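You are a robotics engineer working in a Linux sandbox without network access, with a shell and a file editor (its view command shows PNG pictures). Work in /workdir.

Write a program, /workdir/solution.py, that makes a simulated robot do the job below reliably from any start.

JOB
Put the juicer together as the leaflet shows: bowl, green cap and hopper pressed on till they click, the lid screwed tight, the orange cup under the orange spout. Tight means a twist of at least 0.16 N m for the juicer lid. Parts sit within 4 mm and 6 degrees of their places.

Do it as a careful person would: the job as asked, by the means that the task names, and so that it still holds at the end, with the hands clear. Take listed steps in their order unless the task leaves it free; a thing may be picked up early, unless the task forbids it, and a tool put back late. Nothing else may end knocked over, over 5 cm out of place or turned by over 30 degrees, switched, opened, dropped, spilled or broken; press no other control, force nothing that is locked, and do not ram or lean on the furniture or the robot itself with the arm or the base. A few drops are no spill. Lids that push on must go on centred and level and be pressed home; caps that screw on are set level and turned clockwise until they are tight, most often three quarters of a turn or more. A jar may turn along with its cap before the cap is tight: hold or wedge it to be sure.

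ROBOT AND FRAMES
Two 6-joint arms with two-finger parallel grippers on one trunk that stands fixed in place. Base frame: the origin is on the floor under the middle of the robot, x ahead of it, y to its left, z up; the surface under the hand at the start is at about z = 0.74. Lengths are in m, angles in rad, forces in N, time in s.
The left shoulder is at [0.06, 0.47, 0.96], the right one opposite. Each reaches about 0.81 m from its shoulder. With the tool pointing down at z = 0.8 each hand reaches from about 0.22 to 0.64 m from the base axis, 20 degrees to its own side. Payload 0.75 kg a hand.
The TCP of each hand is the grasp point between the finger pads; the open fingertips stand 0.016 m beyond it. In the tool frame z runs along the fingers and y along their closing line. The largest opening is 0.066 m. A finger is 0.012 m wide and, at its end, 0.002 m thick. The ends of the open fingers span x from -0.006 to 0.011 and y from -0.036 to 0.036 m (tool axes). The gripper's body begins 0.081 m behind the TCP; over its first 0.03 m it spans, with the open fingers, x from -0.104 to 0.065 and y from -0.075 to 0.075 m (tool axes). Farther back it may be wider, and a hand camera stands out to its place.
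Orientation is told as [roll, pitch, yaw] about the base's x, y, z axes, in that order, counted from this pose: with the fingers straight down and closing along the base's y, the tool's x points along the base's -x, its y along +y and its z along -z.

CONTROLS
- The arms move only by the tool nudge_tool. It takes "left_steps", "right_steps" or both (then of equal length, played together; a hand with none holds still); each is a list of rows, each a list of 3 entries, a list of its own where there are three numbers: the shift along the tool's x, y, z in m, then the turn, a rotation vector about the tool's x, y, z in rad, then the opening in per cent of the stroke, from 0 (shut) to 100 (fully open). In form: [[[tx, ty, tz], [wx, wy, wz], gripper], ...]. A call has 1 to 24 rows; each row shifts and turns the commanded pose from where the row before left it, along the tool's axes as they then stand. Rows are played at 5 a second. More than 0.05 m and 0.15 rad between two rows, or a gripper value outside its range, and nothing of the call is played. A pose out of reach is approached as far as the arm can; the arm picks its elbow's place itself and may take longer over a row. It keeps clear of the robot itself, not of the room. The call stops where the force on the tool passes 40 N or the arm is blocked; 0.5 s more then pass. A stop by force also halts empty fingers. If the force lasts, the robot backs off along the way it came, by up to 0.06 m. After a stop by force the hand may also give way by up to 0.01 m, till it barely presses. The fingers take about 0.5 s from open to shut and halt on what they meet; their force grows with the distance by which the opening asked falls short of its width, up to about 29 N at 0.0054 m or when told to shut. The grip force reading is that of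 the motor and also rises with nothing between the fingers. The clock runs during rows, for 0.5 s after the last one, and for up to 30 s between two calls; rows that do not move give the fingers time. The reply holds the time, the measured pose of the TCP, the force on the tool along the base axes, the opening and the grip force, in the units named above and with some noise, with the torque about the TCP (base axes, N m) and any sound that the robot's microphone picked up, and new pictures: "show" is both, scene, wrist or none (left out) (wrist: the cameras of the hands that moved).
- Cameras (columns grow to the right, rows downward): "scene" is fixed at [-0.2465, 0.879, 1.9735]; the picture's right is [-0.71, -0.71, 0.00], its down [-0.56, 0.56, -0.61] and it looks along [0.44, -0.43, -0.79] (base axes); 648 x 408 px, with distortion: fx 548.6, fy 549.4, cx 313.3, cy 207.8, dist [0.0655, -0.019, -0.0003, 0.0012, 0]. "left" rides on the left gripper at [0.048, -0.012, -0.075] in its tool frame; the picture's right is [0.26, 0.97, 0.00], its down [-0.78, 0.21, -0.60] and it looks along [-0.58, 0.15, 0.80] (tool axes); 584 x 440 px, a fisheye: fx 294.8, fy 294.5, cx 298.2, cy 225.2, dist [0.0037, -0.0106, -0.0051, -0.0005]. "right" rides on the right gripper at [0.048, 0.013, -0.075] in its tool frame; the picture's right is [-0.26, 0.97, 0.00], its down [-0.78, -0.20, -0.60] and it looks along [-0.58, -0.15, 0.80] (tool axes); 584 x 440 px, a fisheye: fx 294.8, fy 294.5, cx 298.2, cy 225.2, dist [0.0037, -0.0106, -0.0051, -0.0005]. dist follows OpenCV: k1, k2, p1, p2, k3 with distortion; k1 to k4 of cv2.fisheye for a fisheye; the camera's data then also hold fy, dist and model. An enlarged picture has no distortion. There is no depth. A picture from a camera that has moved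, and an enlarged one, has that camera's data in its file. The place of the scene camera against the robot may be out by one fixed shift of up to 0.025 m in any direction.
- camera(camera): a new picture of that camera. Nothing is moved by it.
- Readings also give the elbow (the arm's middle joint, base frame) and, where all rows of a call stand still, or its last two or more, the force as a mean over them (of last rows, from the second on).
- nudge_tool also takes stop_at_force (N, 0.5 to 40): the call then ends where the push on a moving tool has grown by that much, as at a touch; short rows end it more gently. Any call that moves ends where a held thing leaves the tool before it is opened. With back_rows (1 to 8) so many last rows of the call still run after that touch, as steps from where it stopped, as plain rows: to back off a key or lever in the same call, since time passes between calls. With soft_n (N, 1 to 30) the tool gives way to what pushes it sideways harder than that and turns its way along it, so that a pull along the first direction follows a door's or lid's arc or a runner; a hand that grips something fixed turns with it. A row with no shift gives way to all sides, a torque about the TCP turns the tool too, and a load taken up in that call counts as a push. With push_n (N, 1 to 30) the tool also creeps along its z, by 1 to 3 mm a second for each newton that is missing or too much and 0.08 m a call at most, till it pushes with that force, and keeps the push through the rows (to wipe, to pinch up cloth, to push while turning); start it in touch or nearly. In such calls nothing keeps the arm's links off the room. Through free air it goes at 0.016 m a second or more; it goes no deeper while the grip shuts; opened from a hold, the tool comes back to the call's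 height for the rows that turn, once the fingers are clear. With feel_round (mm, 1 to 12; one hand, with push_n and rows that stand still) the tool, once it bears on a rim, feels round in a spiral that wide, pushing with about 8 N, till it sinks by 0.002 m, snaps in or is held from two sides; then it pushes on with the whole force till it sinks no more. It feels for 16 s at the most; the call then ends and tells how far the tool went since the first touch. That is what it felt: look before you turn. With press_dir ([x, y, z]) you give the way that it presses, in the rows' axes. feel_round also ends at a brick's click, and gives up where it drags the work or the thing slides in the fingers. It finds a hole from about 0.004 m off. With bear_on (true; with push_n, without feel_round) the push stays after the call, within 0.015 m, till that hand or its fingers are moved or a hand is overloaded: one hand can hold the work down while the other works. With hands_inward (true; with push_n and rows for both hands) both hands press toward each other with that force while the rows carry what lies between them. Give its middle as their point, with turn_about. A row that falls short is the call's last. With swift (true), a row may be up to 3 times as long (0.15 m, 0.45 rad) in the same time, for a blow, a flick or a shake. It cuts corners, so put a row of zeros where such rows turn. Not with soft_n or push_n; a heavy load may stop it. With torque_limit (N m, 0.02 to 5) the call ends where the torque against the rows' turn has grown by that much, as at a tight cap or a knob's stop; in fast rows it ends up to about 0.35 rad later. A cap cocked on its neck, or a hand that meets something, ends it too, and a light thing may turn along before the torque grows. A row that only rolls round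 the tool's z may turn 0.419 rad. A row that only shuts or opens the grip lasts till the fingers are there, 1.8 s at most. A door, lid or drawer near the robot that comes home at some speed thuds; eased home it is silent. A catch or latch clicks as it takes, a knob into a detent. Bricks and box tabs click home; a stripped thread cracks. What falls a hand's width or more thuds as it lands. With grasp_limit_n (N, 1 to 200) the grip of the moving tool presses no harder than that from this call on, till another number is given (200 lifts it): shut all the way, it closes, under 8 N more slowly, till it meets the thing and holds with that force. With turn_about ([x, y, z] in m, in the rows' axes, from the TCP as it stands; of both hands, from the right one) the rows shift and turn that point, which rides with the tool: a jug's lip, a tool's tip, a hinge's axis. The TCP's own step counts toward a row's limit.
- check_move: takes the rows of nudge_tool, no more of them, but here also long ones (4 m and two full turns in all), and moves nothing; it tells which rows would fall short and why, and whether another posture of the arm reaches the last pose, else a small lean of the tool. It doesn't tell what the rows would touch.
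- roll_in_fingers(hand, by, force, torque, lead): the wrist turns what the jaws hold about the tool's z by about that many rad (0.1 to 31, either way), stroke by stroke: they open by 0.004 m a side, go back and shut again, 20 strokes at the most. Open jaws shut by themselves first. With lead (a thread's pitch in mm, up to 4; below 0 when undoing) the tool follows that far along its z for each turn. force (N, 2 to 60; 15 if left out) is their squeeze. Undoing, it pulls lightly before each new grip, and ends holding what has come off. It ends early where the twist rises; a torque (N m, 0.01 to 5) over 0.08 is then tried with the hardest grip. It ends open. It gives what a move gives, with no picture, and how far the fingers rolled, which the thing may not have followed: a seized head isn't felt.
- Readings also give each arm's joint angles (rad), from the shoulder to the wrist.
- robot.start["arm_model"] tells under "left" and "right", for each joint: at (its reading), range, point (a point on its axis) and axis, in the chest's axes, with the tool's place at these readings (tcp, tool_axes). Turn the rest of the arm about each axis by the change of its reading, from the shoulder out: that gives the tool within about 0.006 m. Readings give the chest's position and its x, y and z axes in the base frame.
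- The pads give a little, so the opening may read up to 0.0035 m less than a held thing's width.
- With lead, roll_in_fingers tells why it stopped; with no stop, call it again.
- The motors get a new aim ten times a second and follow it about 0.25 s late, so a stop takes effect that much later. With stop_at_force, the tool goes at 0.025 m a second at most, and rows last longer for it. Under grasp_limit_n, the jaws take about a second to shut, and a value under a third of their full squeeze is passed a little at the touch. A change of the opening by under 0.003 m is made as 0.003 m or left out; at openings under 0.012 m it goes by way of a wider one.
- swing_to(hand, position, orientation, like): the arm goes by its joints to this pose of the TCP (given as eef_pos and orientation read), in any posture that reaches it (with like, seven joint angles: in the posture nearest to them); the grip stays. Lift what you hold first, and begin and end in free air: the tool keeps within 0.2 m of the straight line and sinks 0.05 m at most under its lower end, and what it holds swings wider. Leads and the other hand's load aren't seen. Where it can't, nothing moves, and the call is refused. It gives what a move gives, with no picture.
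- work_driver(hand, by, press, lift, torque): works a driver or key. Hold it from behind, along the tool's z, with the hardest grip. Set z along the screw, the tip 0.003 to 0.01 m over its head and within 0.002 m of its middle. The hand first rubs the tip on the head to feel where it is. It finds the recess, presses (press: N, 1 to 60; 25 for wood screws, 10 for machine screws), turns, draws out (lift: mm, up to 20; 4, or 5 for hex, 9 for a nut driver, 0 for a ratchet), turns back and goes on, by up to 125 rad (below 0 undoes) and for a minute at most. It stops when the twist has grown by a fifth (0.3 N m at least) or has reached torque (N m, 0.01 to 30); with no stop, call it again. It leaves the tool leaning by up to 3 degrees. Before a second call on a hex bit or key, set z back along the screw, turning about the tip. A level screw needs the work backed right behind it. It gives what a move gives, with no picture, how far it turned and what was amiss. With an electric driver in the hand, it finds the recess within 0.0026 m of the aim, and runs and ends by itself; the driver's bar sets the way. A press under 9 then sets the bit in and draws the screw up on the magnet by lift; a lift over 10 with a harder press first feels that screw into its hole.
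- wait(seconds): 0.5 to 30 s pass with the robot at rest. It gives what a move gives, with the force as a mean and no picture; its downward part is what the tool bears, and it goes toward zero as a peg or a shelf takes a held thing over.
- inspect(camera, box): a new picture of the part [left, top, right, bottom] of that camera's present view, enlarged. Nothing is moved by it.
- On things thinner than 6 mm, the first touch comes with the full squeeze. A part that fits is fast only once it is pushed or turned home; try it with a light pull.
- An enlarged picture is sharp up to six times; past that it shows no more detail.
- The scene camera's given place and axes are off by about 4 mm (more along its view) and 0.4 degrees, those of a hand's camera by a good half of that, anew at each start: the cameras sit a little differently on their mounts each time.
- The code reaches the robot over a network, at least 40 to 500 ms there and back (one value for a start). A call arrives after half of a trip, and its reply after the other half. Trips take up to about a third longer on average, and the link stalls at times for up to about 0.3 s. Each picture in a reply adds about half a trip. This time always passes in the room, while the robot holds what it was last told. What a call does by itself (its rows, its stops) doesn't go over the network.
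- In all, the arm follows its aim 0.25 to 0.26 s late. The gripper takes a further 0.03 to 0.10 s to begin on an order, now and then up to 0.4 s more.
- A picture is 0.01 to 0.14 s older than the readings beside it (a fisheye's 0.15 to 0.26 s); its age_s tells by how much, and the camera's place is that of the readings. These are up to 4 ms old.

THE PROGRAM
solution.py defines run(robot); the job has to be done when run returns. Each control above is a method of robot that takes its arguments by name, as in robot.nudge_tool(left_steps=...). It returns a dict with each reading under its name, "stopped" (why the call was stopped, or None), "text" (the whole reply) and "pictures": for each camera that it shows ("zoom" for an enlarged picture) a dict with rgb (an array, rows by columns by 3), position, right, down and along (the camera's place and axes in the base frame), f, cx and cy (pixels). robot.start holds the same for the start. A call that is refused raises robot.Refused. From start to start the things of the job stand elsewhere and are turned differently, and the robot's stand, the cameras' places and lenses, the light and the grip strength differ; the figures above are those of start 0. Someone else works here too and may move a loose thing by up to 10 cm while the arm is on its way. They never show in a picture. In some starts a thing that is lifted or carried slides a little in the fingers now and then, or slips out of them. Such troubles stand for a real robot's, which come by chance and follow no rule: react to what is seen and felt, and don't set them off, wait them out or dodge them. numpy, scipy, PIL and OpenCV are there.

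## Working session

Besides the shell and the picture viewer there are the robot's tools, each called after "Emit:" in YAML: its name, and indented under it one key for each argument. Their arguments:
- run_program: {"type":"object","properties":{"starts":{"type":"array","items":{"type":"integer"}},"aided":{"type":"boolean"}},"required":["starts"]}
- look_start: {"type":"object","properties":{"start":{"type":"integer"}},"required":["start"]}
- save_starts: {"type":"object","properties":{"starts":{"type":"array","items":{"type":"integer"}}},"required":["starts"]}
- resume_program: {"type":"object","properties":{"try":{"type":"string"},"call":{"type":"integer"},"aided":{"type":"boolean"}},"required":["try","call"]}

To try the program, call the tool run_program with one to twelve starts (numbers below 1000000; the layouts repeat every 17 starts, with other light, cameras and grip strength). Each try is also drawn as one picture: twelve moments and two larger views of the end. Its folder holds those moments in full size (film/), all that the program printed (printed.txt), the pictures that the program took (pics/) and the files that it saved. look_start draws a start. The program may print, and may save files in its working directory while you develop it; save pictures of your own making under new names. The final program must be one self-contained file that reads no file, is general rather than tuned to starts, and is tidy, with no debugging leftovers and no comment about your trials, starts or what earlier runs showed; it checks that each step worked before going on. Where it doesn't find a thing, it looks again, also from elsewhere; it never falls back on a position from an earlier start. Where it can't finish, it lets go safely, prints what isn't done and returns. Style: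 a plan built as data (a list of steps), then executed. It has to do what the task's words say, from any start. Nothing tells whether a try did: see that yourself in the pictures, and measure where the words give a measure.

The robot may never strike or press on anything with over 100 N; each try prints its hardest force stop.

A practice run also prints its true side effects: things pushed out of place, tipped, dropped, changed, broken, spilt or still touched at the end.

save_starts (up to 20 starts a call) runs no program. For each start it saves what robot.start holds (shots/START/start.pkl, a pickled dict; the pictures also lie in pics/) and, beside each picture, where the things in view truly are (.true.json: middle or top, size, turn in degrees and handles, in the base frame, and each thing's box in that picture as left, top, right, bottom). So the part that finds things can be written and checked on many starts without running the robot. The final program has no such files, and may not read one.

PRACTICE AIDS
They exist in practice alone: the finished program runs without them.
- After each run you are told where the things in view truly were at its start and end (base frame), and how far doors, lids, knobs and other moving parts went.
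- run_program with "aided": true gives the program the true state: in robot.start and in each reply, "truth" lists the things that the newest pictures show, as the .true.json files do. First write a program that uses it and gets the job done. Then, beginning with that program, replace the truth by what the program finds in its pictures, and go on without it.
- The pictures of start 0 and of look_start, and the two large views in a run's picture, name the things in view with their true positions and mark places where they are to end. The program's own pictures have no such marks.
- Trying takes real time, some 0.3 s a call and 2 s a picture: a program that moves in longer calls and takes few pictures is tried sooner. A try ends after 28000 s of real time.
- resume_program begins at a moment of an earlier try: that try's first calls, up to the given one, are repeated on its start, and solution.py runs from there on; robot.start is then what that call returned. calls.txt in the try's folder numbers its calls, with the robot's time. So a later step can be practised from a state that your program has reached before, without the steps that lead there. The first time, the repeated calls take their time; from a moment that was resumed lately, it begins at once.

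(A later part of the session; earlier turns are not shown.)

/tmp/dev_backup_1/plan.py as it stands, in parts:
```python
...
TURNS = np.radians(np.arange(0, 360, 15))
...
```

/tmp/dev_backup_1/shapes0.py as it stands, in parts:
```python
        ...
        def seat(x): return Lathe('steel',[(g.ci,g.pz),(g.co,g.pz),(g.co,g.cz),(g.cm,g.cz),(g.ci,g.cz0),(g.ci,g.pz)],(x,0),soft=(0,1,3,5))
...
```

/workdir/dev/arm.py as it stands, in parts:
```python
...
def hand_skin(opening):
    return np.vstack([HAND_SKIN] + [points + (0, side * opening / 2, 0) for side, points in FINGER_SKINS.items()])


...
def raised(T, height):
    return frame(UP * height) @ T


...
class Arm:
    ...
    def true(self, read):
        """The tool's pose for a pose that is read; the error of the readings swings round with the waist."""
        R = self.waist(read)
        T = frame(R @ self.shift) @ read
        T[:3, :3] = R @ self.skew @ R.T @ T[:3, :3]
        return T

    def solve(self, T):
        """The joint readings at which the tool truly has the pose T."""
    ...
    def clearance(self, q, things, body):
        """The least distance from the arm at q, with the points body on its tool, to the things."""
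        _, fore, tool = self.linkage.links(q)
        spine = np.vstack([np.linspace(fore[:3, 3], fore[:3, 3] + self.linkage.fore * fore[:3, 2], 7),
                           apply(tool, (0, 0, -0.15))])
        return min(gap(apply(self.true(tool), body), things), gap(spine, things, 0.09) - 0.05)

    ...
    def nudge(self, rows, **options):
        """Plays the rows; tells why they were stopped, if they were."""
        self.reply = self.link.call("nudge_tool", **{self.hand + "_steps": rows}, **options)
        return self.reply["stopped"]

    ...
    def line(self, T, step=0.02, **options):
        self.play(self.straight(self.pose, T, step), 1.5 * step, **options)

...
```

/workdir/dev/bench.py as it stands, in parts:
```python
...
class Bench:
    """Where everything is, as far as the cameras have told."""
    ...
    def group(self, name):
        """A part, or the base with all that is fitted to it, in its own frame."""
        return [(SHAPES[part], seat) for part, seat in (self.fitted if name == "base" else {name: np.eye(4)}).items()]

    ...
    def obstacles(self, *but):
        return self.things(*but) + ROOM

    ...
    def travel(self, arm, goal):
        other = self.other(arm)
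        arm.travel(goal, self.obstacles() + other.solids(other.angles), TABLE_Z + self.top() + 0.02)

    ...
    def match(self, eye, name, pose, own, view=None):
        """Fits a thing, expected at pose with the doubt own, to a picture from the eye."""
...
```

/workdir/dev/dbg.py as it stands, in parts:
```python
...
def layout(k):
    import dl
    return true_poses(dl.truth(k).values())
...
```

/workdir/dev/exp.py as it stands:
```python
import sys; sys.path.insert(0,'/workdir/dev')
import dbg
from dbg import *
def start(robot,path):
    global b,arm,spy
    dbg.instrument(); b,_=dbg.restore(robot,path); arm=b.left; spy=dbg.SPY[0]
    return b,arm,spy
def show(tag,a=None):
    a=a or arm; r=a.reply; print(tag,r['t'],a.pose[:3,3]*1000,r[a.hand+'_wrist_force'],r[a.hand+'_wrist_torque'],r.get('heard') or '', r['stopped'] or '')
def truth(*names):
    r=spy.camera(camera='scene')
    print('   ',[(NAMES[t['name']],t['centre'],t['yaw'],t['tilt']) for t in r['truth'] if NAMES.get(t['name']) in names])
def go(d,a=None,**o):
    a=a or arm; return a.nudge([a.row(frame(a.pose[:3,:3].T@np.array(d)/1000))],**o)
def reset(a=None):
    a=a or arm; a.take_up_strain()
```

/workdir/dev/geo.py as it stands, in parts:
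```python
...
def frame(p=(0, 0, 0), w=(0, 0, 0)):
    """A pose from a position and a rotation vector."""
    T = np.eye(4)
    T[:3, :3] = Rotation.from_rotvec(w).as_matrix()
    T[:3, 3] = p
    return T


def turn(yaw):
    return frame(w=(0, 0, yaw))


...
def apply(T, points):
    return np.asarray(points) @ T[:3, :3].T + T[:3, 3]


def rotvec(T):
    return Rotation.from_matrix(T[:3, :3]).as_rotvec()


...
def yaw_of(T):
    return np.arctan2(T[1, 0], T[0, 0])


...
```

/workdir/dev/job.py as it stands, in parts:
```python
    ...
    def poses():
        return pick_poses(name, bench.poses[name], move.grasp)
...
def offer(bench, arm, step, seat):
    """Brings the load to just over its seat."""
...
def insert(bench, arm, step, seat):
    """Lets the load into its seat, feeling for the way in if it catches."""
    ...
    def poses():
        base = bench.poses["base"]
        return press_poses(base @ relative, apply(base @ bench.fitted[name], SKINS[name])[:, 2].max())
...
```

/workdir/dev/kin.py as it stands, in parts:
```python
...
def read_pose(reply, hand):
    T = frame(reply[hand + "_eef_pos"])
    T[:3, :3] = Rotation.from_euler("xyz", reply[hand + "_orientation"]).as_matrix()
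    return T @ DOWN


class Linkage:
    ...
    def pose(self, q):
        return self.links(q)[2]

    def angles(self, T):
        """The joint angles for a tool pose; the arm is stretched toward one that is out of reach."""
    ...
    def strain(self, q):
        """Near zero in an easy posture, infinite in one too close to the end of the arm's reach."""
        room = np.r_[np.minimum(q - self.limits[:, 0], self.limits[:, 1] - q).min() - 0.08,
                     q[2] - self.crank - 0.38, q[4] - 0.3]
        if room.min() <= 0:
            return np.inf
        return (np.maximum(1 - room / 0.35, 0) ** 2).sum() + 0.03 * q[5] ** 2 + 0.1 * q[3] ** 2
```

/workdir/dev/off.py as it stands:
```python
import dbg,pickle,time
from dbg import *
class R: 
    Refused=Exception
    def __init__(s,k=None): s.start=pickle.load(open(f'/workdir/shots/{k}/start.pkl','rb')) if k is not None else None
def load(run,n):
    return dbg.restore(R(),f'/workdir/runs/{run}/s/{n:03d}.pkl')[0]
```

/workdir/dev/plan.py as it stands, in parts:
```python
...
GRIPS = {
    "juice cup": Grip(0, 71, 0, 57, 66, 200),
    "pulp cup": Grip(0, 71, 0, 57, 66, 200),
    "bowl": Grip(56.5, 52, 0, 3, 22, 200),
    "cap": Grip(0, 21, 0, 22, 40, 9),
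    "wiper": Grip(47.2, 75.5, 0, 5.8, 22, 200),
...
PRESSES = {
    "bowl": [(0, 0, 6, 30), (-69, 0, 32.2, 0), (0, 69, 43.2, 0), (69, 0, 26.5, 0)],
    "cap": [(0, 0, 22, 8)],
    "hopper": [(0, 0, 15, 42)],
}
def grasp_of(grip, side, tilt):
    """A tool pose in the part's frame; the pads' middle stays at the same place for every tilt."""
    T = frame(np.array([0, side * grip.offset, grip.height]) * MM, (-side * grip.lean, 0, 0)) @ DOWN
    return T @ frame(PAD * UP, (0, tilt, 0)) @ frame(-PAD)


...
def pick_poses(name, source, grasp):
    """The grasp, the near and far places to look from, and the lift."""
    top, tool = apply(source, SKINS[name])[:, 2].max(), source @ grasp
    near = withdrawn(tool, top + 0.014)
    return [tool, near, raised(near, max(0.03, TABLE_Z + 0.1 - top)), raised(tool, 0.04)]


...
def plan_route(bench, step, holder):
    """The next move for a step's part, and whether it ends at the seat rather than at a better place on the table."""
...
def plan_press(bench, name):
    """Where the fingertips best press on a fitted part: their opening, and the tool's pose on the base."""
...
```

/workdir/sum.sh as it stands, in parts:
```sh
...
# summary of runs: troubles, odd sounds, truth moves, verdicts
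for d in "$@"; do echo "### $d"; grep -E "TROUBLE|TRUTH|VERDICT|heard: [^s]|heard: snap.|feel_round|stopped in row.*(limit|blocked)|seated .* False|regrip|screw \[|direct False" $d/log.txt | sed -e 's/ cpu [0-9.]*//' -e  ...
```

View /workdir/v/m.png

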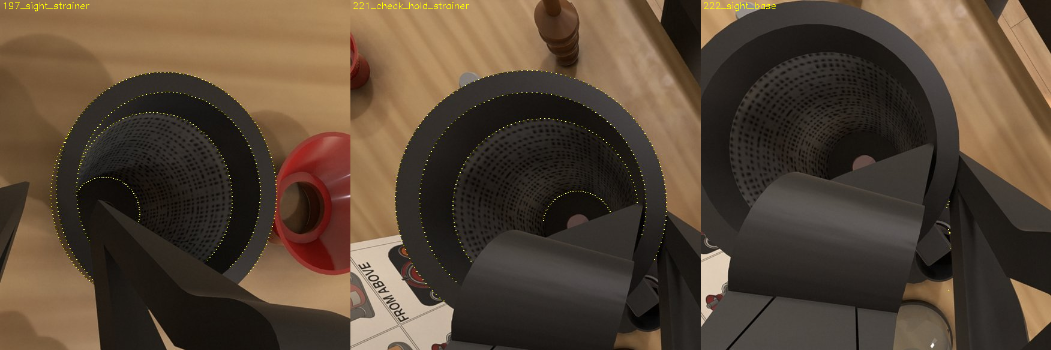

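```bash
cd /workdir/dev; ls ../runs/031_start7/s | tail -3; cat > t.py <<E
from off import *
import plan,glob
n=int(sorted(glob.glob('/workdir/runs/031_start7/s/*'))[-1][-7:-4])
b=load('031_start7',n)
print({k:(v[:2,3]*1000).round().tolist() for k,v in b.poses.items()}, b.left.shift*1000, np.degrees(rotvec(frame()@np.block([[b.left.skew,np.zeros((3,1))],[np.zeros((1,3)),1]]))))
arm=b.left; name='auger'; g=GRIPS[name]; src=b.poses[name]
for t in np.radians([0,12,24,36,48,60,-24,-36,-48,-60]):
    out=[]
    for a in TURNS:
        way=pick_poses(name,src,turn(a)@grasp_of(g,1,t))
        s=[arm.linkage.strain(arm.solve(T)) for T in way]
        if s[0]<np.inf:
            out.append((int(np.degrees(a)),np.round(s,1).tolist(),round(1000*min(arm.clearance(arm.solve(T),b.obstacles(name),hand_skin(.036)) for T in way)),round(1000*gap(apply(way[0],hand_skin(.036)),[(SHAPES[name],src)]))))
    print(np.degrees(t).round(),out)
E
OMP_NUM_THREADS=1 python3 t.py; grep -A14 "TRUTH base" ../runs/031_start5/log.txt | cut -c1-200
```

```text
232.pkl
248.pkl
249.pkl
{'base': [453.0, 179.0], 'lid': [488.0, 458.0], 'hopper': [456.0, -317.0], 'auger': [587.0, 103.0], 'pusher': [320.0, 153.0], 'leaflet': [739.0, 161.0]} [-3.3  8.2  1.2] [-2.4 -0.3  3.8]
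0.0 []
12.0 []
24.0 [(105, [1.2, 0.6, 0.8, 1.4], 1, 8), (119, [0.5, 0.2, 0.2, 0.4], 1, 8), (135, [0.6, 0.6, 0.6, 0.7], -20, 8), (165, [0.4, 0.2, 0.3, 0.3], -22, 8), (180, [0.5, 0.2, 0.2, 0.5], -10, 8), (195, [1.5, 0.8, 1.1, inf], -9, 8)]
36.0 [(90, [1.6, 0.8, 1.0, inf], 0, 8), (105, [0.3, 0.2, 0.1, 0.2], -2, 8), (119, [0.2, 0.2, 0.2, 0.2], -4, 8), (135, [0.4, 0.4, 0.3, 0.3], -20, 8), (165, [0.3, 0.2, 0.2, 0.2], -22, 8), (180, [0.2, 0.2, 0.2, 0.2], -6, 8), (195, [0.4, 0.2, 0.2, 0.3], -4, 8)]
48.0 [(90, [1.0, 0.4, 0.3, 0.8], 0, 8), (105, [0.3, 0.2, 0.2, 0.2], -4, 8), (119, [0.4, 0.3, 0.2, 0.3], -36, 8), (165, [1.0, 0.9, 0.7, 0.8], -48, 8), (180, [0.2, 0.2, 0.2, 0.2], -37, 8), (195, [0.4, 0.2, 0.2, 0.2], -12, 8), (210, [1.5, 0.9, 0.8, 1.3], -1, 8)]
60.0 [(90, [1.0, 0.4, 0.3, 0.7], 0, 8), (105, [0.4, 0.2, 0.2, 0.2], -12, 8), (119, [0.4, 0.3, 0.3, 0.4], -28, 8), (135, [1.4, 1.1, 1.3, inf], -56, 8), (165, [0.8, 0.6, 0.7, 0.9], -56, 8), (180, [0.3, 0.3, 0.3, 0.3], -36, 8), (195, [0.5, 0.2, 0.2, 0.3], -33, 8)]
-24.0 [(0, [0.5, 0.1, 0.2, 0.5], 0, 8), (14, [1.6, 0.9, 1.2, inf], 5, 8), (285, [1.3, 0.6, 0.9, inf], 4, 8), (300, [0.4, 0.1, 0.1, 0.4], 0, 8), (315, [0.2, 0.0, 0.0, 0.1], -1, 8), (330, [0.1, 0.0, 0.0, 0.1], -2, 8), (345, [0.2, 0.0, 0.0, 0.1], -1, 8)]
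-36.0 [(0, [0.1, 0.1, 0.1, 0.1], -4, 8), (14, [0.4, 0.2, 0.1, 0.3], 0, 8), (270, [1.7, 0.9, 1.1, inf], 0, 8), (285, [0.3, 0.1, 0.1, 0.2], 1, 8), (300, [0.1, 0.0, 0.0, 0.0], -3, 8), (315, [0.1, 0.1, 0.0, 0.0], -25, 8), (330, [0.2, 0.2, 0.1, 0.1], -21, 8), (345, [0.1, 0.1, 0.0, 0.0], -27, 8)]
-48.0 [(0, [0.2, 0.2, 0.2, 0.2], -32, 7), (14, [0.4, 0.2, 0.2, 0.2], -9, 7), (29, [1.6, 0.9, 0.8, 1.3], -1, 7), (270, [1.0, 0.4, 0.3, 0.8], 0, 7), (285, [0.3, 0.2, 0.1, 0.2], -4, 7), (300, [0.3, 0.3, 0.2, 0.2], -33, 7), (345, [0.9, 0.8, 0.7, 0.7], -46, 7)]
-60.0 [(0, [0.4, 0.4, 0.4, 0.3], -35, 7), (14, [0.6, 0.3, 0.3, 0.4], -32, 7), (270, [1.0, 0.5, 0.4, 0.7], -2, 7), (285, [0.4, 0.3, 0.3, 0.3], -9, 7), (300, [0.5, 0.4, 0.4, 0.4], -35, 7), (315, [1.6, 1.4, 1.5, inf], -49, 7), (345, [1.0, 0.8, 0.8, 1.0], -48, 7)]
   TRUTH base [0.478, 0.297, 0.802] -> [0.551, 0.252, 0.802] yaw -92.0->-86.0 tilt 0
   [20] sight juice cup 0.82 n=307 d=[0.9 3.9 0.9] [ 1.   1.4 -0. ]
   [22] sight juice cup 0.83 n=518 d=[0.2 0.4 0.7] [ 0.  -0.1 -0. ]
   [27] check_hold juice cup 0.77 n=541 d=[0.5 0.4 0.3] [ 0.  -0.4 -0. ]
  pick [27 t=38.4] cpu 0.6 w 0.0578 f 33.0
== juice cup call 27 t=38.4
  plan_route [27 t=38.4] cpu 0.1 left cost 0.04 direct True tilt 0 target [482.2 416.3 752. ]
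   [29] check_hold juice cup 0.73 n=539 d=[ 0.2 -0.2  0. ] [-0.1 -0.1  0. ]
   [30] sight base 0.25 n=197 d=[-29.3 -48.3   3.7] [-4.4  2.  -4.8]
!! TROUBLE juice cup the base is not where it was
   [32] check_hold juice cup 0.73 n=539 d=[-0. -0.  0.] [-0.  0.  0.]
== juice cup call 32 t=44.3
  scan [33 t=44.3] cpu 16.0 missing ['base'] base [-73, 46] 174d bowl [0, 1] 0d lid [-1, 2] wipe [-1, 3] stra [2, 0] hopp [2, 0] auge [3, -3] cap [2, 1] push [2, 2] pulp [2, -4] leaf [-1, 4] -0d
   [36] seek base 0.71 n=1571 d=[-3.2  4.2  0.3] [-0.   0.   4.3]
  scan [36 t=63.7] cpu 4.7 missing [] base [0, 3] -180d bowl [0, 1] 0d lid [-1, 2] wipe [-1, 3] stra [2, 0] hopp [2, 0] auge [3, -3] cap [2, 1] push [2, 2] pulp [2, -4] leaf [-1, 4] -0d
```

View /workdir/runs/031_start7/film.png

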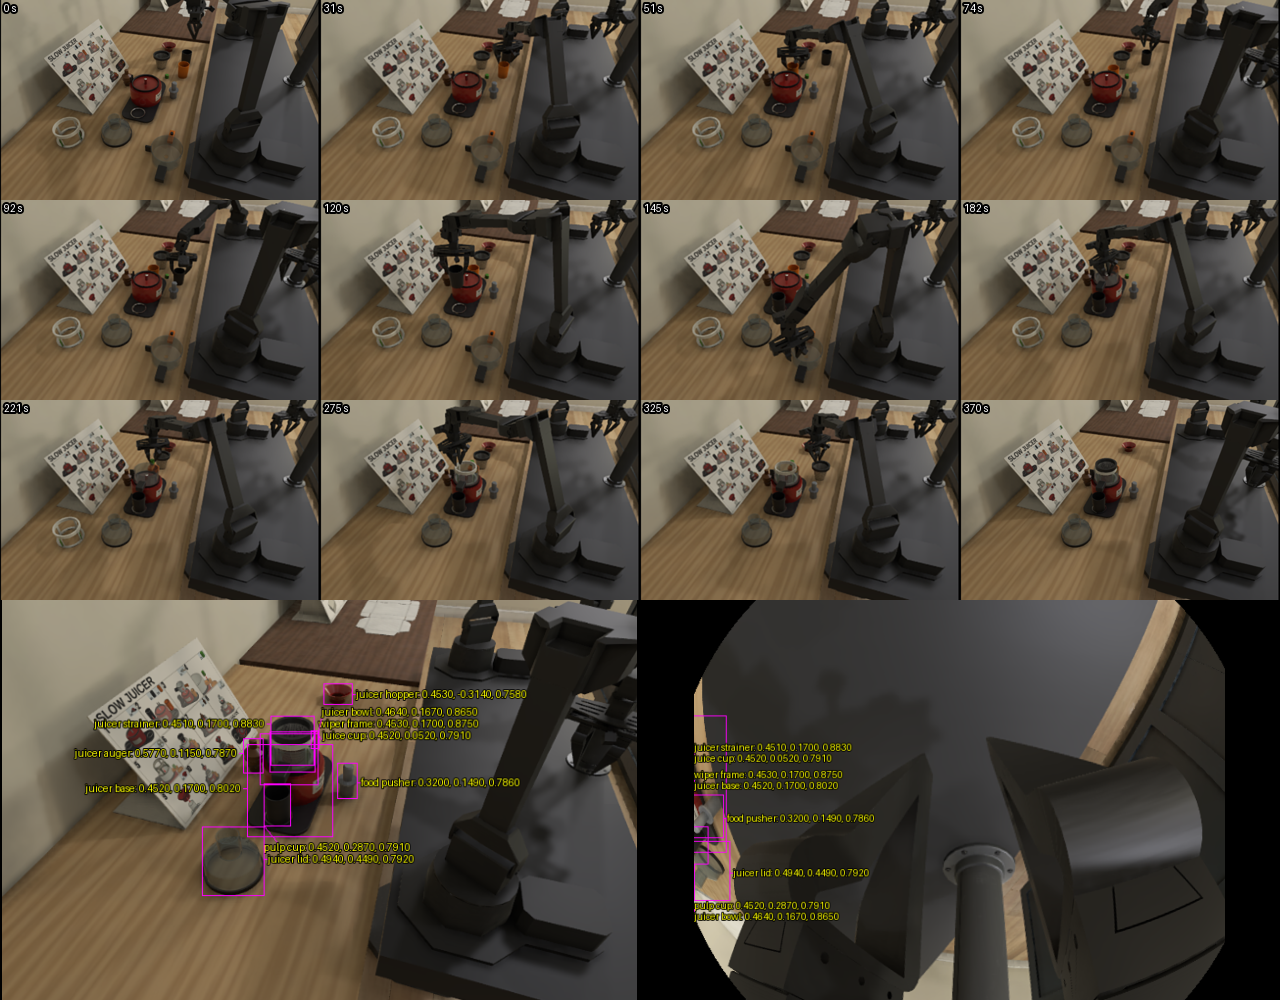

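```bash
cd /workdir/runs; for d in 031_*; do echo "# $d"; grep -E "offer|misfit|lower" $d/log.txt | sed -e 's/cpu [0-9.]*//; s/ t=[0-9.]*//; s/  */ /g' | awk '/offer/{if(n>1)printf "%s",buf; buf=""; n=0} /misfit/{n++} {buf=buf $0 "\n"} END{if(n>1)printf "%s",buf}' | grep -vE "^ lower.* -?[0-9]+\.[0-9] F.*zzz" | cut -c1-130; done
```

```text
# 031_start0
 offer [78] REL pulp cup est [-0.5 -1.4 12.2] true [ 0.1 0.7 11. ] err [-0.5 -2.1 1.2] tilt 0
 lower [79] 6.5 F [-1.9 2.9 0.6] w 0.058
 misfit [80] 2.0 REL pulp cup est [ 0.8 -3.7 6.6] true [ 3.1 -1.3 5. ] err [-2.2 -2.4 1.6] tilt 1
 lower [81] 1.9 F [ 2.4 9.9 11.7] w 0.0578
 misfit [82] 5.0 REL pulp cup est [-2.5 -3.1 3. ] true [ 1.1 -2.3 -1. ] err [-3.6 -0.8 4. ] tilt 4
 offer [360] REL hopper est [-1.5 -1.6 15.4] true [-1. -2. 14.8] err [-0.5 0.4 0.6] tilt 0
 lower [361] 11.7 F [-3.8 2.7 4.6] w 0.0013
 misfit [362] 0.5 REL hopper est [-1.1 -1.9 12.1] true [-1. -3. 11.8] err [-0.1 1.1 0.3] tilt 1
 lower [363] 1.3 F [0.3 2. 3.1] w 0.0013
 misfit [364] 1.8 REL hopper est [-0.4 0.2 2.3] true [-1. -1. -0.2] err [0.6 1.2 2.5] tilt 2
 lower [397] 9.5 F [0.4 2.8 8.4] w 0.0238
 offer [426] REL pusher est [ 4. -0.7 45.8] true [ 4. -1. 45.8] err [0. 0.3 0. ] tilt 0
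 lower [427] 45.2 F [ 4.5 -3.4 8.8] w 0.0234
 misfit [428] 1.2 REL pusher est [ 4.2 -0.5 45.3] true [ 3. -1. 44.8] err [1.2 0.5 0.5] tilt 1
 lower [429] 44.6 F [ 0.2 -0.5 16.1] w 0.0233
 misfit [430] 1.3 REL pusher est [ 9.2 3.1 45.5] true [10. 2. 44.8] err [-0.8 1.1 0.7] tilt 1
# 031_start4
 offer [39] REL juice cup est [ 2.4 -1.2 12.7] true [ 3. -1.9 12. ] err [-0.6 0.7 0.7] tilt 1
 lower [40] 4.5 F [-0.6 0.8 8. ] w 0.0574
 misfit [41] 0.4 REL juice cup est [ 1.9 -0.6 4.5] true [ 2. -0.9 4. ] err [-0.1 0.3 0.5] tilt 1
 lower [42] 0.5 F [ 4.8 -2.3 8.9] w 0.057
 misfit [43] 3.8 REL juice cup est [1. 0.9 1.8] true [ 2. -1.9 -1. ] err [-1. 2.8 2.8] tilt 3
 offer [93] REL bowl est [ 1.9 -1.7 36.2] true [ 1.5 -2. 34.8] err [0.4 0.3 1.4] tilt 0
 lower [94] 26.4 F [-2. 1.8 2.4] w 0.0014
 misfit [95] 1.2 REL bowl est [ 1.1 -1.1 27.7] true [ 0.4 -1.2 25.8] err [0.7 0.1 1.9] tilt 1
 lower [96] 2.0 F [0.4 0.7 8.7] w 0.0014
 misfit [97] 0.3 REL bowl est [0.2 0. 1.7] true [-0.6 -0.2 0.8] err [0.8 0.3 0.9] tilt 0
 lower [129] 8.2 F [-2.1 -2.2 8.9] w 0.0199
# 031_start5
 offer [104] REL pulp cup est [-0.5 -0.4 12.8] true [ 17.3 -235.7 12. ] err [-17.8 235.3 0.8] tilt 1
 lower [105] 6.1 F [ 1. 0.1 10.3] w 0.057
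 misfit [106] 1.1 REL pulp cup est [ 5.7 -4.4 6.1] true [ 23.3 -239.7 4. ] err [-17.6 235.4 2.1] tilt 2
 lower [107] 3.5 F [3.5 0.3 5.8] w 0.0559
 misfit [108] 3.8 REL pulp cup est [ 2.9 -4.1 4.8] true [ 19.3 -236.7 2. ] err [-16.4 232.6 2.8] tilt 4
# 031_start6
 offer [174] REL cap est [ 0.1 -0.9 13.6] true [ 0.5 -1.2 14. ] err [-0.5 0.3 -0.4] tilt 0
 lower [175] 5.5 F [0.4 1. 7.7] w 0.0216
 misfit [176] 5.1 REL cap est [-0.4 -0.9 6.8] true [ 0.5 -1.2 5. ] err [-0.9 0.3 1.8] tilt 5
 lower [177] -2.6 F [ 1.1 -0.1 5.2] w 0.0199
 misfit [178] 0.6 REL cap est [-0.2 0.2 1.7] true [ 0.5 -0.2 2. ] err [-0.7 0.4 -0.3] tilt 1
# 031_start7
 offer [160] REL cap est [-0.2 -0.2 11.9] true [-2.8 2. 14. ] err [ 2.6 -2.2 -2.1] tilt 3
 lower [161] 4.6 F [ 2.2 -2.4 6.6] w 0.0211
 misfit [162] 2.0 REL cap est [-1.1 0.4 7.7] true [-1.8 -0. 7. ] err [0.7 0.4 0.7] tilt 2
 lower [163] 1.4 F [-0.9 1.1 3.8] w 0.0211
 misfit [164] 1.2 REL cap est [-0.1 -0.4 1.4] true [-0.8 -0. 1. ] err [ 0.7 -0.4 0.4] tilt 1
# 031_start8
 offer [316] REL hopper est [ 2.4 1.6 18.5] true [ 3. 1. 17.8] err [-0.6 0.6 0.7] tilt 1
 lower [317] 11.1 F [-1.5 2. 8.3] w 0.0011
 misfit [318] 1.1 REL hopper est [ 4.6 1. 11.9] true [ 5. 1. 11.8] err [-0.4 0. 0.1] tilt 1
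 lower [319] 0.7 F [-4.8 2.2 5. ] w 0.0015
 misfit [320] 2.9 REL hopper est [ 0.8 -0.3 1.1] true [ 1. 0. -0.2] err [-0.2 -0.3 1.3] tilt 3
```

```bash
cd /workdir/dev; cat > /workdir/solution.py <<'E'
import sys; sys.path.insert(0,'/workdir/dev')
from exp import *
import exp
def run(robot):
    b,arm,spy=start(robot,'/workdir/runs/031_start0/s/%03d.pkl'%N)
    np.set_printoptions(precision=1)
    play=A.Arm.play
    def p2(s,path,step,**o):
        a=s.angles; l=s.lead.copy(); play(s,path,step,**o); n=s.angles
        if np.abs(path[-1]-a).max()<0.2:
            print('want',(path[-1]-a)*1000,'err',(n-path[-1])*1000,'lead',l*1000,'xyz',(s.pose[:3,3]-s.true(s.linkage.pose(path[-1]))[:3,3])*1000)
    A.Arm.play=p2
    step=PLAN[-1]; move,_=plan_route(b,step,arm); seat=inv(b.poses['base'])@move.target
    J.offer(b,arm,step,seat)
    for k in range(3):
        a=arm.angles; arm.reply=spy.wait(seconds=4); print('wait',(arm.angles-a)*1000)
    T=raised(b.poses['base']@seat@inv(arm.hold),0.046)
    for rep in range(2):
        print('up'); arm.line(raised(T,0.03))
        for h in (22,16,11,7,3,0): arm.line(raised(T,h/1000))
E
ls ../runs/031_start0/s | tail -6; grep -E "^== pusher" ../runs/031_start0/log.txt
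```

```text
379.pkl
393.pkl
399.pkl
413.pkl
433.pkl
446.pkl
== pusher call 379 t=619.3
== pusher call 393 t=645.2
== pusher call 399 t=660.0
== pusher call 413 t=684.9
== pusher call 433 t=724.5
== pusher call 446 t=741.9
```

```bash
cd /workdir; sed -i 's/^import exp$/import exp; N=413/' solution.py
```

```text
(no output)
```

Emit:
resume_program:
  try: "031_start0"
  call: 413
  aided: true

```text
start 0: the program ran to its end; ended at 728 s after 28 calls; force stops 0; side effects: jc pusher is still touched; picture: runs/032_start0/film.png
truly, at the start (base frame, m): juicer base middle [0.459, 0.206, 0.802], turned -2.0 degrees; juice cup middle [0.324, 0.031, 0.779], turned 159.0 degrees; pulp cup middle [0.317, -0.076, 0.779], turned -30.0 degrees; wiper frame middle [0.658, 0.704, 0.775], turned -154.0 degrees; juicer strainer middle [0.559, -0.015, 0.782], turned -88.0 degrees; juicer auger middle [0.449, 0.015, 0.787], turned -95.0 degrees; food pusher middle [0.343, -0.195, 0.786], turned -55.0 degrees; juicer bowl middle [0.375, 0.602, 0.77], turned -76.0 degrees; drip stop cap middle [0.458, -0.198, 0.751], turned -151.0 degrees; juicer lid middle [0.598, 0.482, 0.792], turned 166.0 degrees; juicer hopper middle [0.58, -0.209, 0.758], turned -85.0 degrees
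truly, at the end (base frame, m): juicer base middle [0.459, 0.206, 0.802], turned -2.0 degrees; juice cup middle [0.578, 0.2, 0.791], turned -156.0 degrees; pulp cup middle [0.34, 0.21, 0.791], turned 34.0 degrees; wiper frame middle [0.46, 0.204, 0.875], turned -108.0 degrees; juicer strainer middle [0.459, 0.205, 0.883], turned 0.0 degrees; juicer auger middle [0.458, 0.206, 0.891], turned -81.0 degrees; food pusher middle [0.459, 0.207, 1.039], turned -10.0 degrees; juicer bowl middle [0.462, 0.218, 0.865], turned -2.0 degrees; drip stop cap middle [0.551, 0.202, 0.874], turned 32.0 degrees; juicer lid middle [0.459, 0.206, 0.938], turned 107.0 degrees; juicer hopper middle [0.459, 0.206, 0.997], turned 24.0 degrees; juicer leaflet middle [0.77, 0.172, 0.873], turned -85.0 degrees
 err [-0.6  1.8 -3.   0.7 -0.5 -1.9] lead [ -1.  -18.1   7.    1.8  -3.5   3.2] xyz [ 0.6 -0.5  0.2]
want [ 0.6 -1.8  3.  -0.7  0.5  1.9] err [ 1.1  1.1  1.3  0.2 -1.1 -0.3] lead [  2.6 -16.8   7.    1.5  -2.3   4.5] xyz [ 0.5  0.4 -0.9]
want [ -1.1  -6.1  33.   -0.2 -28.2  -0.4] err [ 2.2  5.4 -3.6 -0.6  3.4  2.9] lead [  0.9 -16.1   7.    2.   -1.6   2.9] xyz [ 1.   0.5 -1.5]
wait [-0.5 -1.8  2.3  0.1 -0.5 -0.5]
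wait [-0.3 -1.9  1.1  0.1 -1.2 -0.3]
wait [-0.2 -0.9 -0.7  0.   1.6 -0.2]
up
want [  -1.2   23.9 -137.8    0.2  110.6    0.6] err [  0.7   9.5 -10.3   4.4   1.3  -0.4] lead [ -4.  -20.4   7.    2.7  -3.5   0.4] xyz [ 2.7 -0.3 -1.1]
want [ -0.7 -17.8  50.2  -4.4 -32.8  -0.3] err [ 1.2 10.2 -0.6 -2.6  2.6  1.8] lead [-2.7 15.  -7.   2.2  3.5  0.2] xyz [ 0.9 -0.5 -4.8]
want [ -1.2 -15.6  29.1   2.6 -25.6  -2.3] err [ 0.1 -1.8  2.7 -1.8 -4.7  0.7] lead [ -3.2 -15.    7.    0.4  -3.5  -1.3] xyz [ 0.1 -0.4  0.2]
want [ -0.1  -2.1  20.1   1.8 -14.2  -1.1] err [ 0.4 -3.8  6.  -2.4 -4.   3. ] lead [ -2.1 -15.    7.    4.   -3.5  -3.3] xyz [-0.6  0.1 -0. ]
want [ -0.4   1.   11.7   2.4 -10.8  -3.3] err [ 0.  -1.3 -4.  -2.4  4.4  2.9] lead [ -2.4 -15.    1.    4.4   0.5  -5.2] xyz [-0.6 -0.1  1.8]
want [ -0.   -1.3  21.2   2.4 -19.1  -3.2] err [ 0.2  1.3  5.5 -2.7  0.3  3. ] lead [-2.  16.3  7.   4.4 -3.5 -5.2] xyz [-0.8  0.1 -2.5]
want [ -0.2  -3.1   7.2   2.7 -11.3  -3.3] err [-0.5  3.4 -4.3 -2.5  8.1  2.4] lead [ -2.2 -16.3   1.5   4.4  -3.5  -5.2] xyz [-0.8 -0.3 -0.5]
up
want [   0.5   21.3 -134.4    2.4  105.9    0.1] err [-0.1 -6.3  9.4 -1.8 -6.9 -3.5] lead [ -1.5 -18.4   7.    4.4  -3.5  -5. ] xyz [-0.8  0.1  0.2]
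want [  0.1  -2.   30.4   1.8 -24.7   2.8] err [-0.5  2.3 -8.5 -0.6  2.4  4.1] lead [-1.9 15.  -7.   4.   3.5 -2.6] xyz [ 0.6 -0.8  1.7]
want [  0.5  -7.6  36.9   0.6 -25.5  -4.6] err [-0.2  8.8  5.7  0.3 -7.1 -1.7] lead [ -1.5 -17.3   7.    2.8  -3.5   2.6] xyz [ 1.5 -1.  -5.8]
want [  0.2 -12.8  17.2  -0.3 -11.7   1.3] err [ 0.3  8.7 11.4 -0.2 -2.8 -1.2] lead [ -1.8 -23.8   1.3   1.9  -3.5  -2.6] xyz [ 0.1  0.1 -7.9]
want [ -0.3 -11.5   6.3   0.2 -12.1   0.9] err [-0.4  7.5 -7.8  0.3  8.6 -1.6] lead [ -2.3 -15.    7.    2.3  -0.7   3.8] xyz [ 0.3 -0.3 -1.3]
want [  0.4 -10.1  25.1  -0.3 -23.3   1.2] err [ 1.3 -2.5 -9.6 -3.3 -1.8  0.3] lead [ -1.6 -15.   14.    1.9  -3.5   4.2] xyz [ 1.2 -0.8  4.6]
want [-1.3  0.8 22.2  3.3 -9.2 -0.5] err [  2.6  -7.8  14.1  -3.7 -10.1   0.5] lead [ -3.3 -15.    7.    2.2  -3.5   2.3] xyz [-0.6  1.1 -0.6]
```

```bash
cat > /workdir/solution.py <<'E'
import sys; sys.path.insert(0,'/workdir/dev')
from exp import *
import exp
def run(robot):
    b,arm,spy=start(robot,'/workdir/runs/031_start0/s/413.pkl')
    np.set_printoptions(precision=1)
    step=PLAN[-1]; move,_=plan_route(b,step,arm); seat=inv(b.poses['base'])@move.target
    T=raised(b.poses['base']@seat@inv(arm.hold),0.13)
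    b.travel(arm,arm.solve(T))
    P0=read_pose(arm.reply,'left'); C=P0.copy(); a0=arm.angles; out=[]
    raw=lambda: np.delete(arm.reply['left_joint angles'],2)*[-1,1,1,-1,1,-1]
    def mv(d,n):
        nonlocal C
        S=frame(P0[:3,:3].T@np.array(d)/1000); arm.nudge([arm.row(S)]+[arm.row()]*n); C=C@S
        c=arm.linkage.angles(C); P=read_pose(arm.reply,'left')
        out.append(f"{d[2]} {n} lag {((c-arm.angles)*1000)[[1,2,4]]} xyz {(P-C)[:3,3]*1000}")
    for n in (0,0,0,0,0,0,0,0,0,0): mv((0,0,-3),n)
    mv((0,0,0),5); mv((0,0,0),10)
    for n in (4,4,4,4,4,4): mv((0,0,-3),n)
    for n in (1,1,1,1,1): mv((0,0,9),n)
    for n in (1,1,1,1,1): mv((0,0,-9),n)
    open('out.txt','w').write('\n'.join(out))
E
```

```text
(no output)
```

Emit:
resume_program:
  try: "031_start0"
  call: 413

```text
start 0: the program ran to its end; ended at 724 s after 29 calls; force stops 0; side effects: jc pusher is still touched; picture: runs/033_start0/film.png
truly, at the start (base frame, m): juicer base middle [0.459, 0.206, 0.802], turned -2.0 degrees; juice cup middle [0.324, 0.031, 0.779], turned 159.0 degrees; pulp cup middle [0.317, -0.076, 0.779], turned -30.0 degrees; wiper frame middle [0.658, 0.704, 0.775], turned -154.0 degrees; juicer strainer middle [0.559, -0.015, 0.782], turned -88.0 degrees; juicer auger middle [0.449, 0.015, 0.787], turned -95.0 degrees; food pusher middle [0.343, -0.195, 0.786], turned -55.0 degrees; juicer bowl middle [0.375, 0.602, 0.77], turned -76.0 degrees; drip stop cap middle [0.458, -0.198, 0.751], turned -151.0 degrees; juicer lid middle [0.598, 0.482, 0.792], turned 166.0 degrees; juicer hopper middle [0.58, -0.209, 0.758], turned -85.0 degrees
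truly, at the end (base frame, m): juicer base middle [0.459, 0.206, 0.802], turned -2.0 degrees; juice cup middle [0.578, 0.2, 0.791], turned -156.0 degrees; pulp cup middle [0.34, 0.21, 0.791], turned 34.0 degrees; wiper frame middle [0.46, 0.204, 0.875], turned -108.0 degrees; juicer strainer middle [0.459, 0.205, 0.883], turned 0.0 degrees; juicer auger middle [0.458, 0.206, 0.891], turned -81.0 degrees; food pusher middle [0.459, 0.208, 1.081], turned -11.0 degrees; juicer bowl middle [0.462, 0.218, 0.865], turned -2.0 degrees; drip stop cap middle [0.551, 0.202, 0.874], turned 32.0 degrees; juicer lid middle [0.459, 0.206, 0.938], turned 107.0 degrees; juicer hopper middle [0.459, 0.206, 0.997], turned 24.0 degrees; juicer leaflet middle [0.77, 0.172, 0.873], turned -85.0 degrees
```

```bash
cat /workdir/runs/033_start0/out.txt
```

```text
-3 0 lag [-1.3  1.  -1.7] xyz [ 0.6  0.9 -0.4]
-3 0 lag [-8.9 14.5 -7.5] xyz [ 1.9  0.8 -0.1]
-3 0 lag [-13.6  22.2 -10.6] xyz [ 3.  1. -0.]
-3 0 lag [-13.3  19.7  -8.4] xyz [ 3.2  0.8 -0.5]
-3 0 lag [-16.4  24.7 -11.3] xyz [ 3.5  0.5 -0.5]
-3 0 lag [-14.5  20.5  -6.9] xyz [ 3.8  0.5 -0.7]
-3 0 lag [-14.7  21.7  -8. ] xyz [ 4.   0.9 -0.4]
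-3 0 lag [-13.3  15.4  -3.1] xyz [ 4.3  0.9 -1.5]
-3 0 lag [-13.8  16.1  -5.3] xyz [ 4.2  1.2 -1.6]
-3 0 lag [-14.2  16.3  -3.1] xyz [ 4.5  0.7 -1.6]
0 5 lag [-12.1  14.5  -3.4] xyz [ 4.   1.  -1.2]
0 10 lag [-11.5  14.7  -4.1] xyz [ 3.8  1.1 -0.9]
-3 4 lag [-14.4  20.4  -7. ] xyz [ 4.3  1.  -0.5]
-3 4 lag [-15.4  22.6  -8.1] xyz [ 4.4  0.8 -0.3]
-3 4 lag [-17.7  26.3  -9.6] xyz [ 4.8  0.5 -0.2]
-3 4 lag [-17.   22.7  -6.6] xyz [ 5.1  0.7 -0.9]
-3 4 lag [-16.8  22.   -6.1] xyz [ 5.   0.5 -1. ]
-3 4 lag [-15.   19.2  -5.1] xyz [ 4.7  0.7 -1. ]
9 1 lag [-2.9  9.3 -2.4] xyz [2.6 2.2 1.6]
9 1 lag [14.6 -7.8  8.2] xyz [0.5 3.9 4.8]
9 1 lag [26.6 -2.3  0.8] xyz [-2.4  5.8 11.9]
9 1 lag [22.6  4.6 -2.2] xyz [-2.1  5.5 12.1]
9 1 lag [17.7 13.6 -6.2] xyz [-1.8  5.2 12.3]
-9 1 lag [-11.8  33.8 -19.9] xyz [2.4 2.7 4.1]
-9 1 lag [-17.8  23.6 -12.8] xyz [ 4.1  1.4 -1.5]
-9 1 lag [-18.2  21.   -9.7] xyz [ 4.9  1.6 -2.3]
-9 1 lag [-15.2  18.9  -8.7] xyz [ 4.5  1.8 -1.4]
-9 1 lag [-14.6  18.8  -9.2] xyz [ 4.4  1.9 -1.1]
```

```bash
cd /workdir/runs; python3 - <<'E'
import re,glob,collections,numpy as np
D=collections.defaultdict(list)
for f in glob.glob('031_*/log.txt')+glob.glob('028_start[12]/log.txt'):
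    part=None
    for l in open(f):
        m=re.match(r'== (.*) call',l)
        if m: part=m.group(1)
        m=re.match(r'\s+\[\d+\] (sight|check_hold|seated) (.*) (-?[\d.]+) n=(\d+)',l)
        if m: D[(m.group(1),m.group(2) if m.group(2)!='base' else 'base+'+part)].append((float(m.group(3)),int(m.group(4))))
for k in sorted(D):
    a=np.array(D[k]); print(k,len(a),'score',np.percentile(a[:,0],[0,10,50]).round(2),'n',np.percentile(a[:,1],[0,10,50]).astype(int))
E
```

```text
('check_hold', 'auger') 29 score [0.47 0.52 0.69] n [335 372 398]
('check_hold', 'bowl') 33 score [0.47 0.51 0.59] n [702 718 829]
('check_hold', 'cap') 36 score [0.4 0.5 0.6] n [245 265 298]
('check_hold', 'hopper') 31 score [0.76 0.77 0.84] n [611 622 660]
('check_hold', 'juice cup') 37 score [0.6  0.67 0.73] n [525 532 549]
('check_hold', 'lid') 20 score [0.59 0.6  0.64] n [1328 1338 1398]
('check_hold', 'pulp cup') 48 score [0.59 0.68 0.76] n [503 512 549]
('check_hold', 'pusher') 27 score [0.69 0.7  0.77] n [522 568 581]
('check_hold', 'strainer') 39 score [0.66 0.71 0.83] n [325 338 408]
('check_hold', 'wiper') 28 score [0.66 0.71 0.76] n [701 712 740]
('seated', 'auger') 5 score [0.66 0.68 0.73] n [136 141 228]
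('seated', 'bowl') 7 score [0.75 0.76 0.8 ] n [612 632 724]
('seated', 'cap') 7 score [0.57 0.67 0.79] n [ 83 101 127]
('seated', 'hopper') 5 score [0.77 0.77 0.81] n [561 569 584]
('seated', 'juice cup') 8 score [0.66 0.66 0.76] n [182 215 270]
('seated', 'lid') 5 score [0.63 0.64 0.68] n [771 802 855]
('seated', 'pulp cup') 8 score [0.71 0.73 0.8 ] n [183 187 238]
('seated', 'pusher') 5 score [0.74 0.75 0.77] n [241 243 276]
('seated', 'strainer') 6 score [0.65 0.71 0.8 ] n [293 303 326]
('seated', 'wiper') 7 score [0.76 0.77 0.83] n [521 524 551]
('sight', 'auger') 14 score [0.53 0.58 0.7 ] n [220 240 367]
('sight', 'base+auger') 17 score [0.46 0.51 0.56] n [1024 1087 1380]
('sight', 'base+bowl') 36 score [0.47 0.54 0.62] n [ 620  756 1345]
('sight', 'base+cap') 25 score [0.58 0.59 0.65] n [ 729  826 1556]
('sight', 'base+hopper') 20 score [0.53 0.54 0.64] n [1172 1259 2199]
('sight', 'base+juice cup') 33 score [0.25 0.51 0.73] n [197 408 921]
('sight', 'base+lid') 15 score [0.43 0.44 0.5 ] n [1493 1555 1771]
('sight', 'base+pulp cup') 26 score [0.59 0.66 0.72] n [378 430 790]
('sight', 'base+pusher') 17 score [0.54 0.56 0.64] n [1387 1628 1913]
('sight', 'base+strainer') 23 score [0.   0.   0.57] n [   0    0 1183]
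('sight', 'base+wiper') 21 score [0.47 0.52 0.61] n [1090 1235 1421]
('sight', 'bowl') 16 score [0.57 0.6  0.69] n [803 868 955]
('sight', 'cap') 20 score [0.81 0.82 0.85] n [185 206 282]
('sight', 'hopper') 18 score [0.78 0.83 0.88] n [511 559 677]
('sight', 'juice cup') 18 score [0.63 0.71 0.77] n [178 309 439]
('sight', 'lid') 10 score [0.63 0.63 0.66] n [1162 1163 1403]
('sight', 'pulp cup') 26 score [0.68 0.7  0.76] n [271 286 456]
('sight', 'pusher') 12 score [0.72 0.73 0.76] n [311 330 454]
('sight', 'strainer') 24 score [0.14 0.7  0.78] n [229 330 403]
('sight', 'wiper') 14 score [0.76 0.78 0.82] n [546 566 701]
```

```bash
cd /workdir/dev; cat t_press.py; cat > t.py <<'E'
from off import *
for k in range(17):
    L=layout(k); print(k,' '.join(f"{n[:4]}({P[0,3]*1000:.0f},{P[1,3]*1000:.0f}"+(f",{np.degrees(yaw_of(P)):.0f}" if n in('base','leaflet','bowl') else '')+')' for n,P in L.items()))
E
python3 t.py
```

```text
import dbg,pickle,time
from dbg import *
class R: 
    Refused=Exception
    def __init__(s,k): s.start=pickle.load(open(f'/workdir/shots/{k}/start.pkl','rb'))
for k in range(17):
    b=Bench(R(k)); L=layout(k); b.poses={n:L[n] for n in('base','leaflet') if n in L}; out=[]
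    for st in PLAN:
        b.fitted[st.part]=st.seat
        for n in ([st.part] if st.part in PRESSES else [])+(['bowl'] if st.part in('lid','pusher') else []):
            t=time.time()
            try: o,T=plan_press(b,n); out.append(f"{st.part[:3]}/{n[:3]} o{o*1000:.0f} t{np.degrees(np.arccos(-T[2,2])):.0f} {np.round(apply(T,TIP)[:2]*1000).astype(int).tolist()} {time.time()-t:.1f}s")
            except Trouble as e: out.append(f'{st.part}/{n} FAIL')
    print(k,' | '.join(out))
0 base(459,206,-2) juic(324,31) pulp(317,-76) wipe(658,704) stra(559,-15) auge(449,15) push(343,-195) bowl(362,602,-76) cap(458,-198) lid(598,482) hopp(580,-209)
1 base(468,276,177) juic(359,-18) pulp(433,-268) wipe(652,679) stra(578,72) auge(315,-114) push(444,28) bowl(384,644,-87) cap(457,-84) lid(576,492) hopp(614,-130)
2 base(397,100,-90) juic(241,-283) pulp(368,-376) wipe(543,502) stra(364,-256) auge(253,-415) push(245,27) bowl(267,400,-74) cap(271,176) lid(472,345) hopp(522,-228)
3 base(346,349,-4) juic(363,-88) pulp(238,-48) wipe(433,764) stra(409,91) auge(282,175) push(383,203) bowl(268,632,94) cap(452,201) lid(496,551) hopp(567,-96)
4 base(465,301,-90) juic(313,404) pulp(277,-57) wipe(515,700) stra(627,56) auge(351,46) push(485,84) bowl(313,624,93) cap(440,-178) lid(525,544) hopp(626,-91)
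5 base(478,297,-92) juic(327,181) pulp(464,-247) wipe(629,726) stra(574,53) auge(463,32) push(410,-117) bowl(444,704,89) cap(343,431) lid(630,561) hopp(663,-136)
6 base(395,204,174) juic(270,-86) pulp(313,-241) wipe(626,701) stra(514,22) auge(317,50) push(368,-105) bowl(301,583,-82) cap(452,-89) lid(568,520) hopp(533,-192) leaf(743,151,-98)
7 base(447,200,-90) juic(308,-44) pulp(314,-181) wipe(669,512) stra(446,-98) auge(577,115) push(320,149) bowl(271,496,-90) cap(389,-3) lid(494,449) hopp(453,-314)
8 base(501,302,-87) juic(251,63) pulp(272,-89) wipe(431,851) stra(306,198) auge(490,-174) push(355,14) bowl(292,641,-93) cap(646,101) lid(549,597) hopp(589,-43)
9 base(482,207,-88) juic(429,-141) pulp(318,-237) wipe(655,616) stra(597,-77) auge(396,-28) push(499,-44) bowl(350,569,-86) cap(318,58) lid(547,459) hopp(636,-238)
10 base(449,167,-106) juic(467,-102) pulp(320,-331) wipe(497,714) stra(619,-130) auge(290,-116) push(278,141) bowl(290,506,-89) cap(410,-228) lid(484,429) hopp(542,-304)
11 base(473,311,44) juic(361,-32) pulp(436,-137) wipe(639,751) stra(562,18) auge(437,95) push(322,70) bowl(372,669,-98) cap(301,-127) lid(565,576) hopp(616,-160) leaf(767,276,-94)
12 base(451,240,2) juic(408,-161) pulp(317,-189) wipe(609,639) stra(519,12) auge(556,-111) push(448,-379) bowl(343,505,-87) cap(447,-90) lid(538,474) hopp(609,-229)
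13 base(446,296,-96) juic(319,58) pulp(336,-112) wipe(559,769) stra(559,42) auge(289,229) push(445,67) bowl(310,647,-78) cap(314,341) lid(504,551) hopp(563,-193)
14 base(430,301,14) juic(393,-265) pulp(312,-165) wipe(407,758) stra(472,93) auge(279,-47) push(511,-36) bowl(293,557,-98) cap(321,134) lid(624,569) hopp(543,-217)
15 base(348,106,2) juic(430,-98) pulp(265,-261) wipe(529,566) stra(616,-155) auge(328,-52) push(420,-215) bowl(265,431,-105) cap(338,-155) lid(494,352) hopp(509,-339) leaf(704,139,-90)
16 base(437,203,-93) juic(308,-126) pulp(288,-282) wipe(479,713) stra(545,-51) auge(268,106) push(249,-32) bowl(261,519,-103) cap(314,258) lid(455,478) hopp(501,-253) leaf(678,334,-88)
```

```bash
cd /workdir/dev; cat > t_plan.py <<'E'
from off import *
import plan,sys
def footprint(n,P): return apply(P,SKINS[n])[:,:2]
def make(k,v):
    rng=np.random.default_rng(k*100+v); L=layout(k)
    if 'leaflet' not in L:
        while True:
            P=frame((rng.uniform(.69,.78),L['base'][1,3]+rng.uniform(-.06,.12),.74),(0,0,np.radians(rng.uniform(-98,-84))))
            if all(cKDTree(footprint('leaflet',P)).query(footprint(n,Q))[0].min()>0.02 for n,Q in L.items()): break
        L['leaflet']=P
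    what=''
    while v:
        n=rng.choice([m for m in L if m!='leaflet']+['base']*5); a=rng.uniform(0,7); d=rng.uniform(.03,.1)
        P=frame((d*np.cos(a),d*np.sin(a),0))@L[n]@turn(rng.uniform(-.15,.15))
        f=footprint(n,P)
        if f[:,0].min()>.205 and all(cKDTree(footprint(m,Q)).query(f)[0].min()>0.015 for m,Q in L.items() if m!=n):
            L[n]=P; what=f'{n}->{(P[:2,3]*1000).round()}'; break
    b=Bench(R(k)); b.poses=dict(L); b.missing=[]
    b.area=ConvexHull([p[:2,3] for n,p in L.items() if n!='leaflet']).equations
    return b,what
def sim(b):
    out=[]
    for st in PLAN:
        s=''
        try:
            for _ in range(4):
                m,direct=plan_route(b,st,None); t=np.degrees(np.arctan2(-m.grasp[2,0],-m.grasp[2,2]))
                s+=m.arm.hand[0].upper()+(f'{t:.0f}' if abs(t)>1 else '')+(f'({m.cost:.1f})' if m.cost>2 else '')
                if direct: break
                b.poses[st.part]=m.target
            else: s+='LOOP'
            seat=inv(b.poses['base'])@m.target
        except Trouble: s+='FAIL'; seat=st.seat
        del b.poses[st.part]; b.fitted[st.part]=seat
        if st.part in PRESSES:
            try: plan_press(b,st.part)
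            except Trouble: s+='NOPRESS'
        out.append(st.part[:2]+':'+s)
    return ' '.join(out)
if __name__=='__main__':
    for v in map(int,sys.argv[1].split(',')):
        for k in range(17):
            b,what=make(k,v); t=time.time(); print(k,v,what,sim(b),f'{time.time()-t:.0f}s',flush=True)
E
export OMP_NUM_THREADS=1; (python3 t_plan.py 0,1 > p0.txt &  python3 t_plan.py 2,3 > p1.txt; wait); head -17 p0.txt; grep -hE "FAIL|LOOP|NOPRESS" p0.txt p1.txt
```

```text
Still running in the background as job /tmp/bash_jobs.1000/064a95139190 (pid 6742).
```

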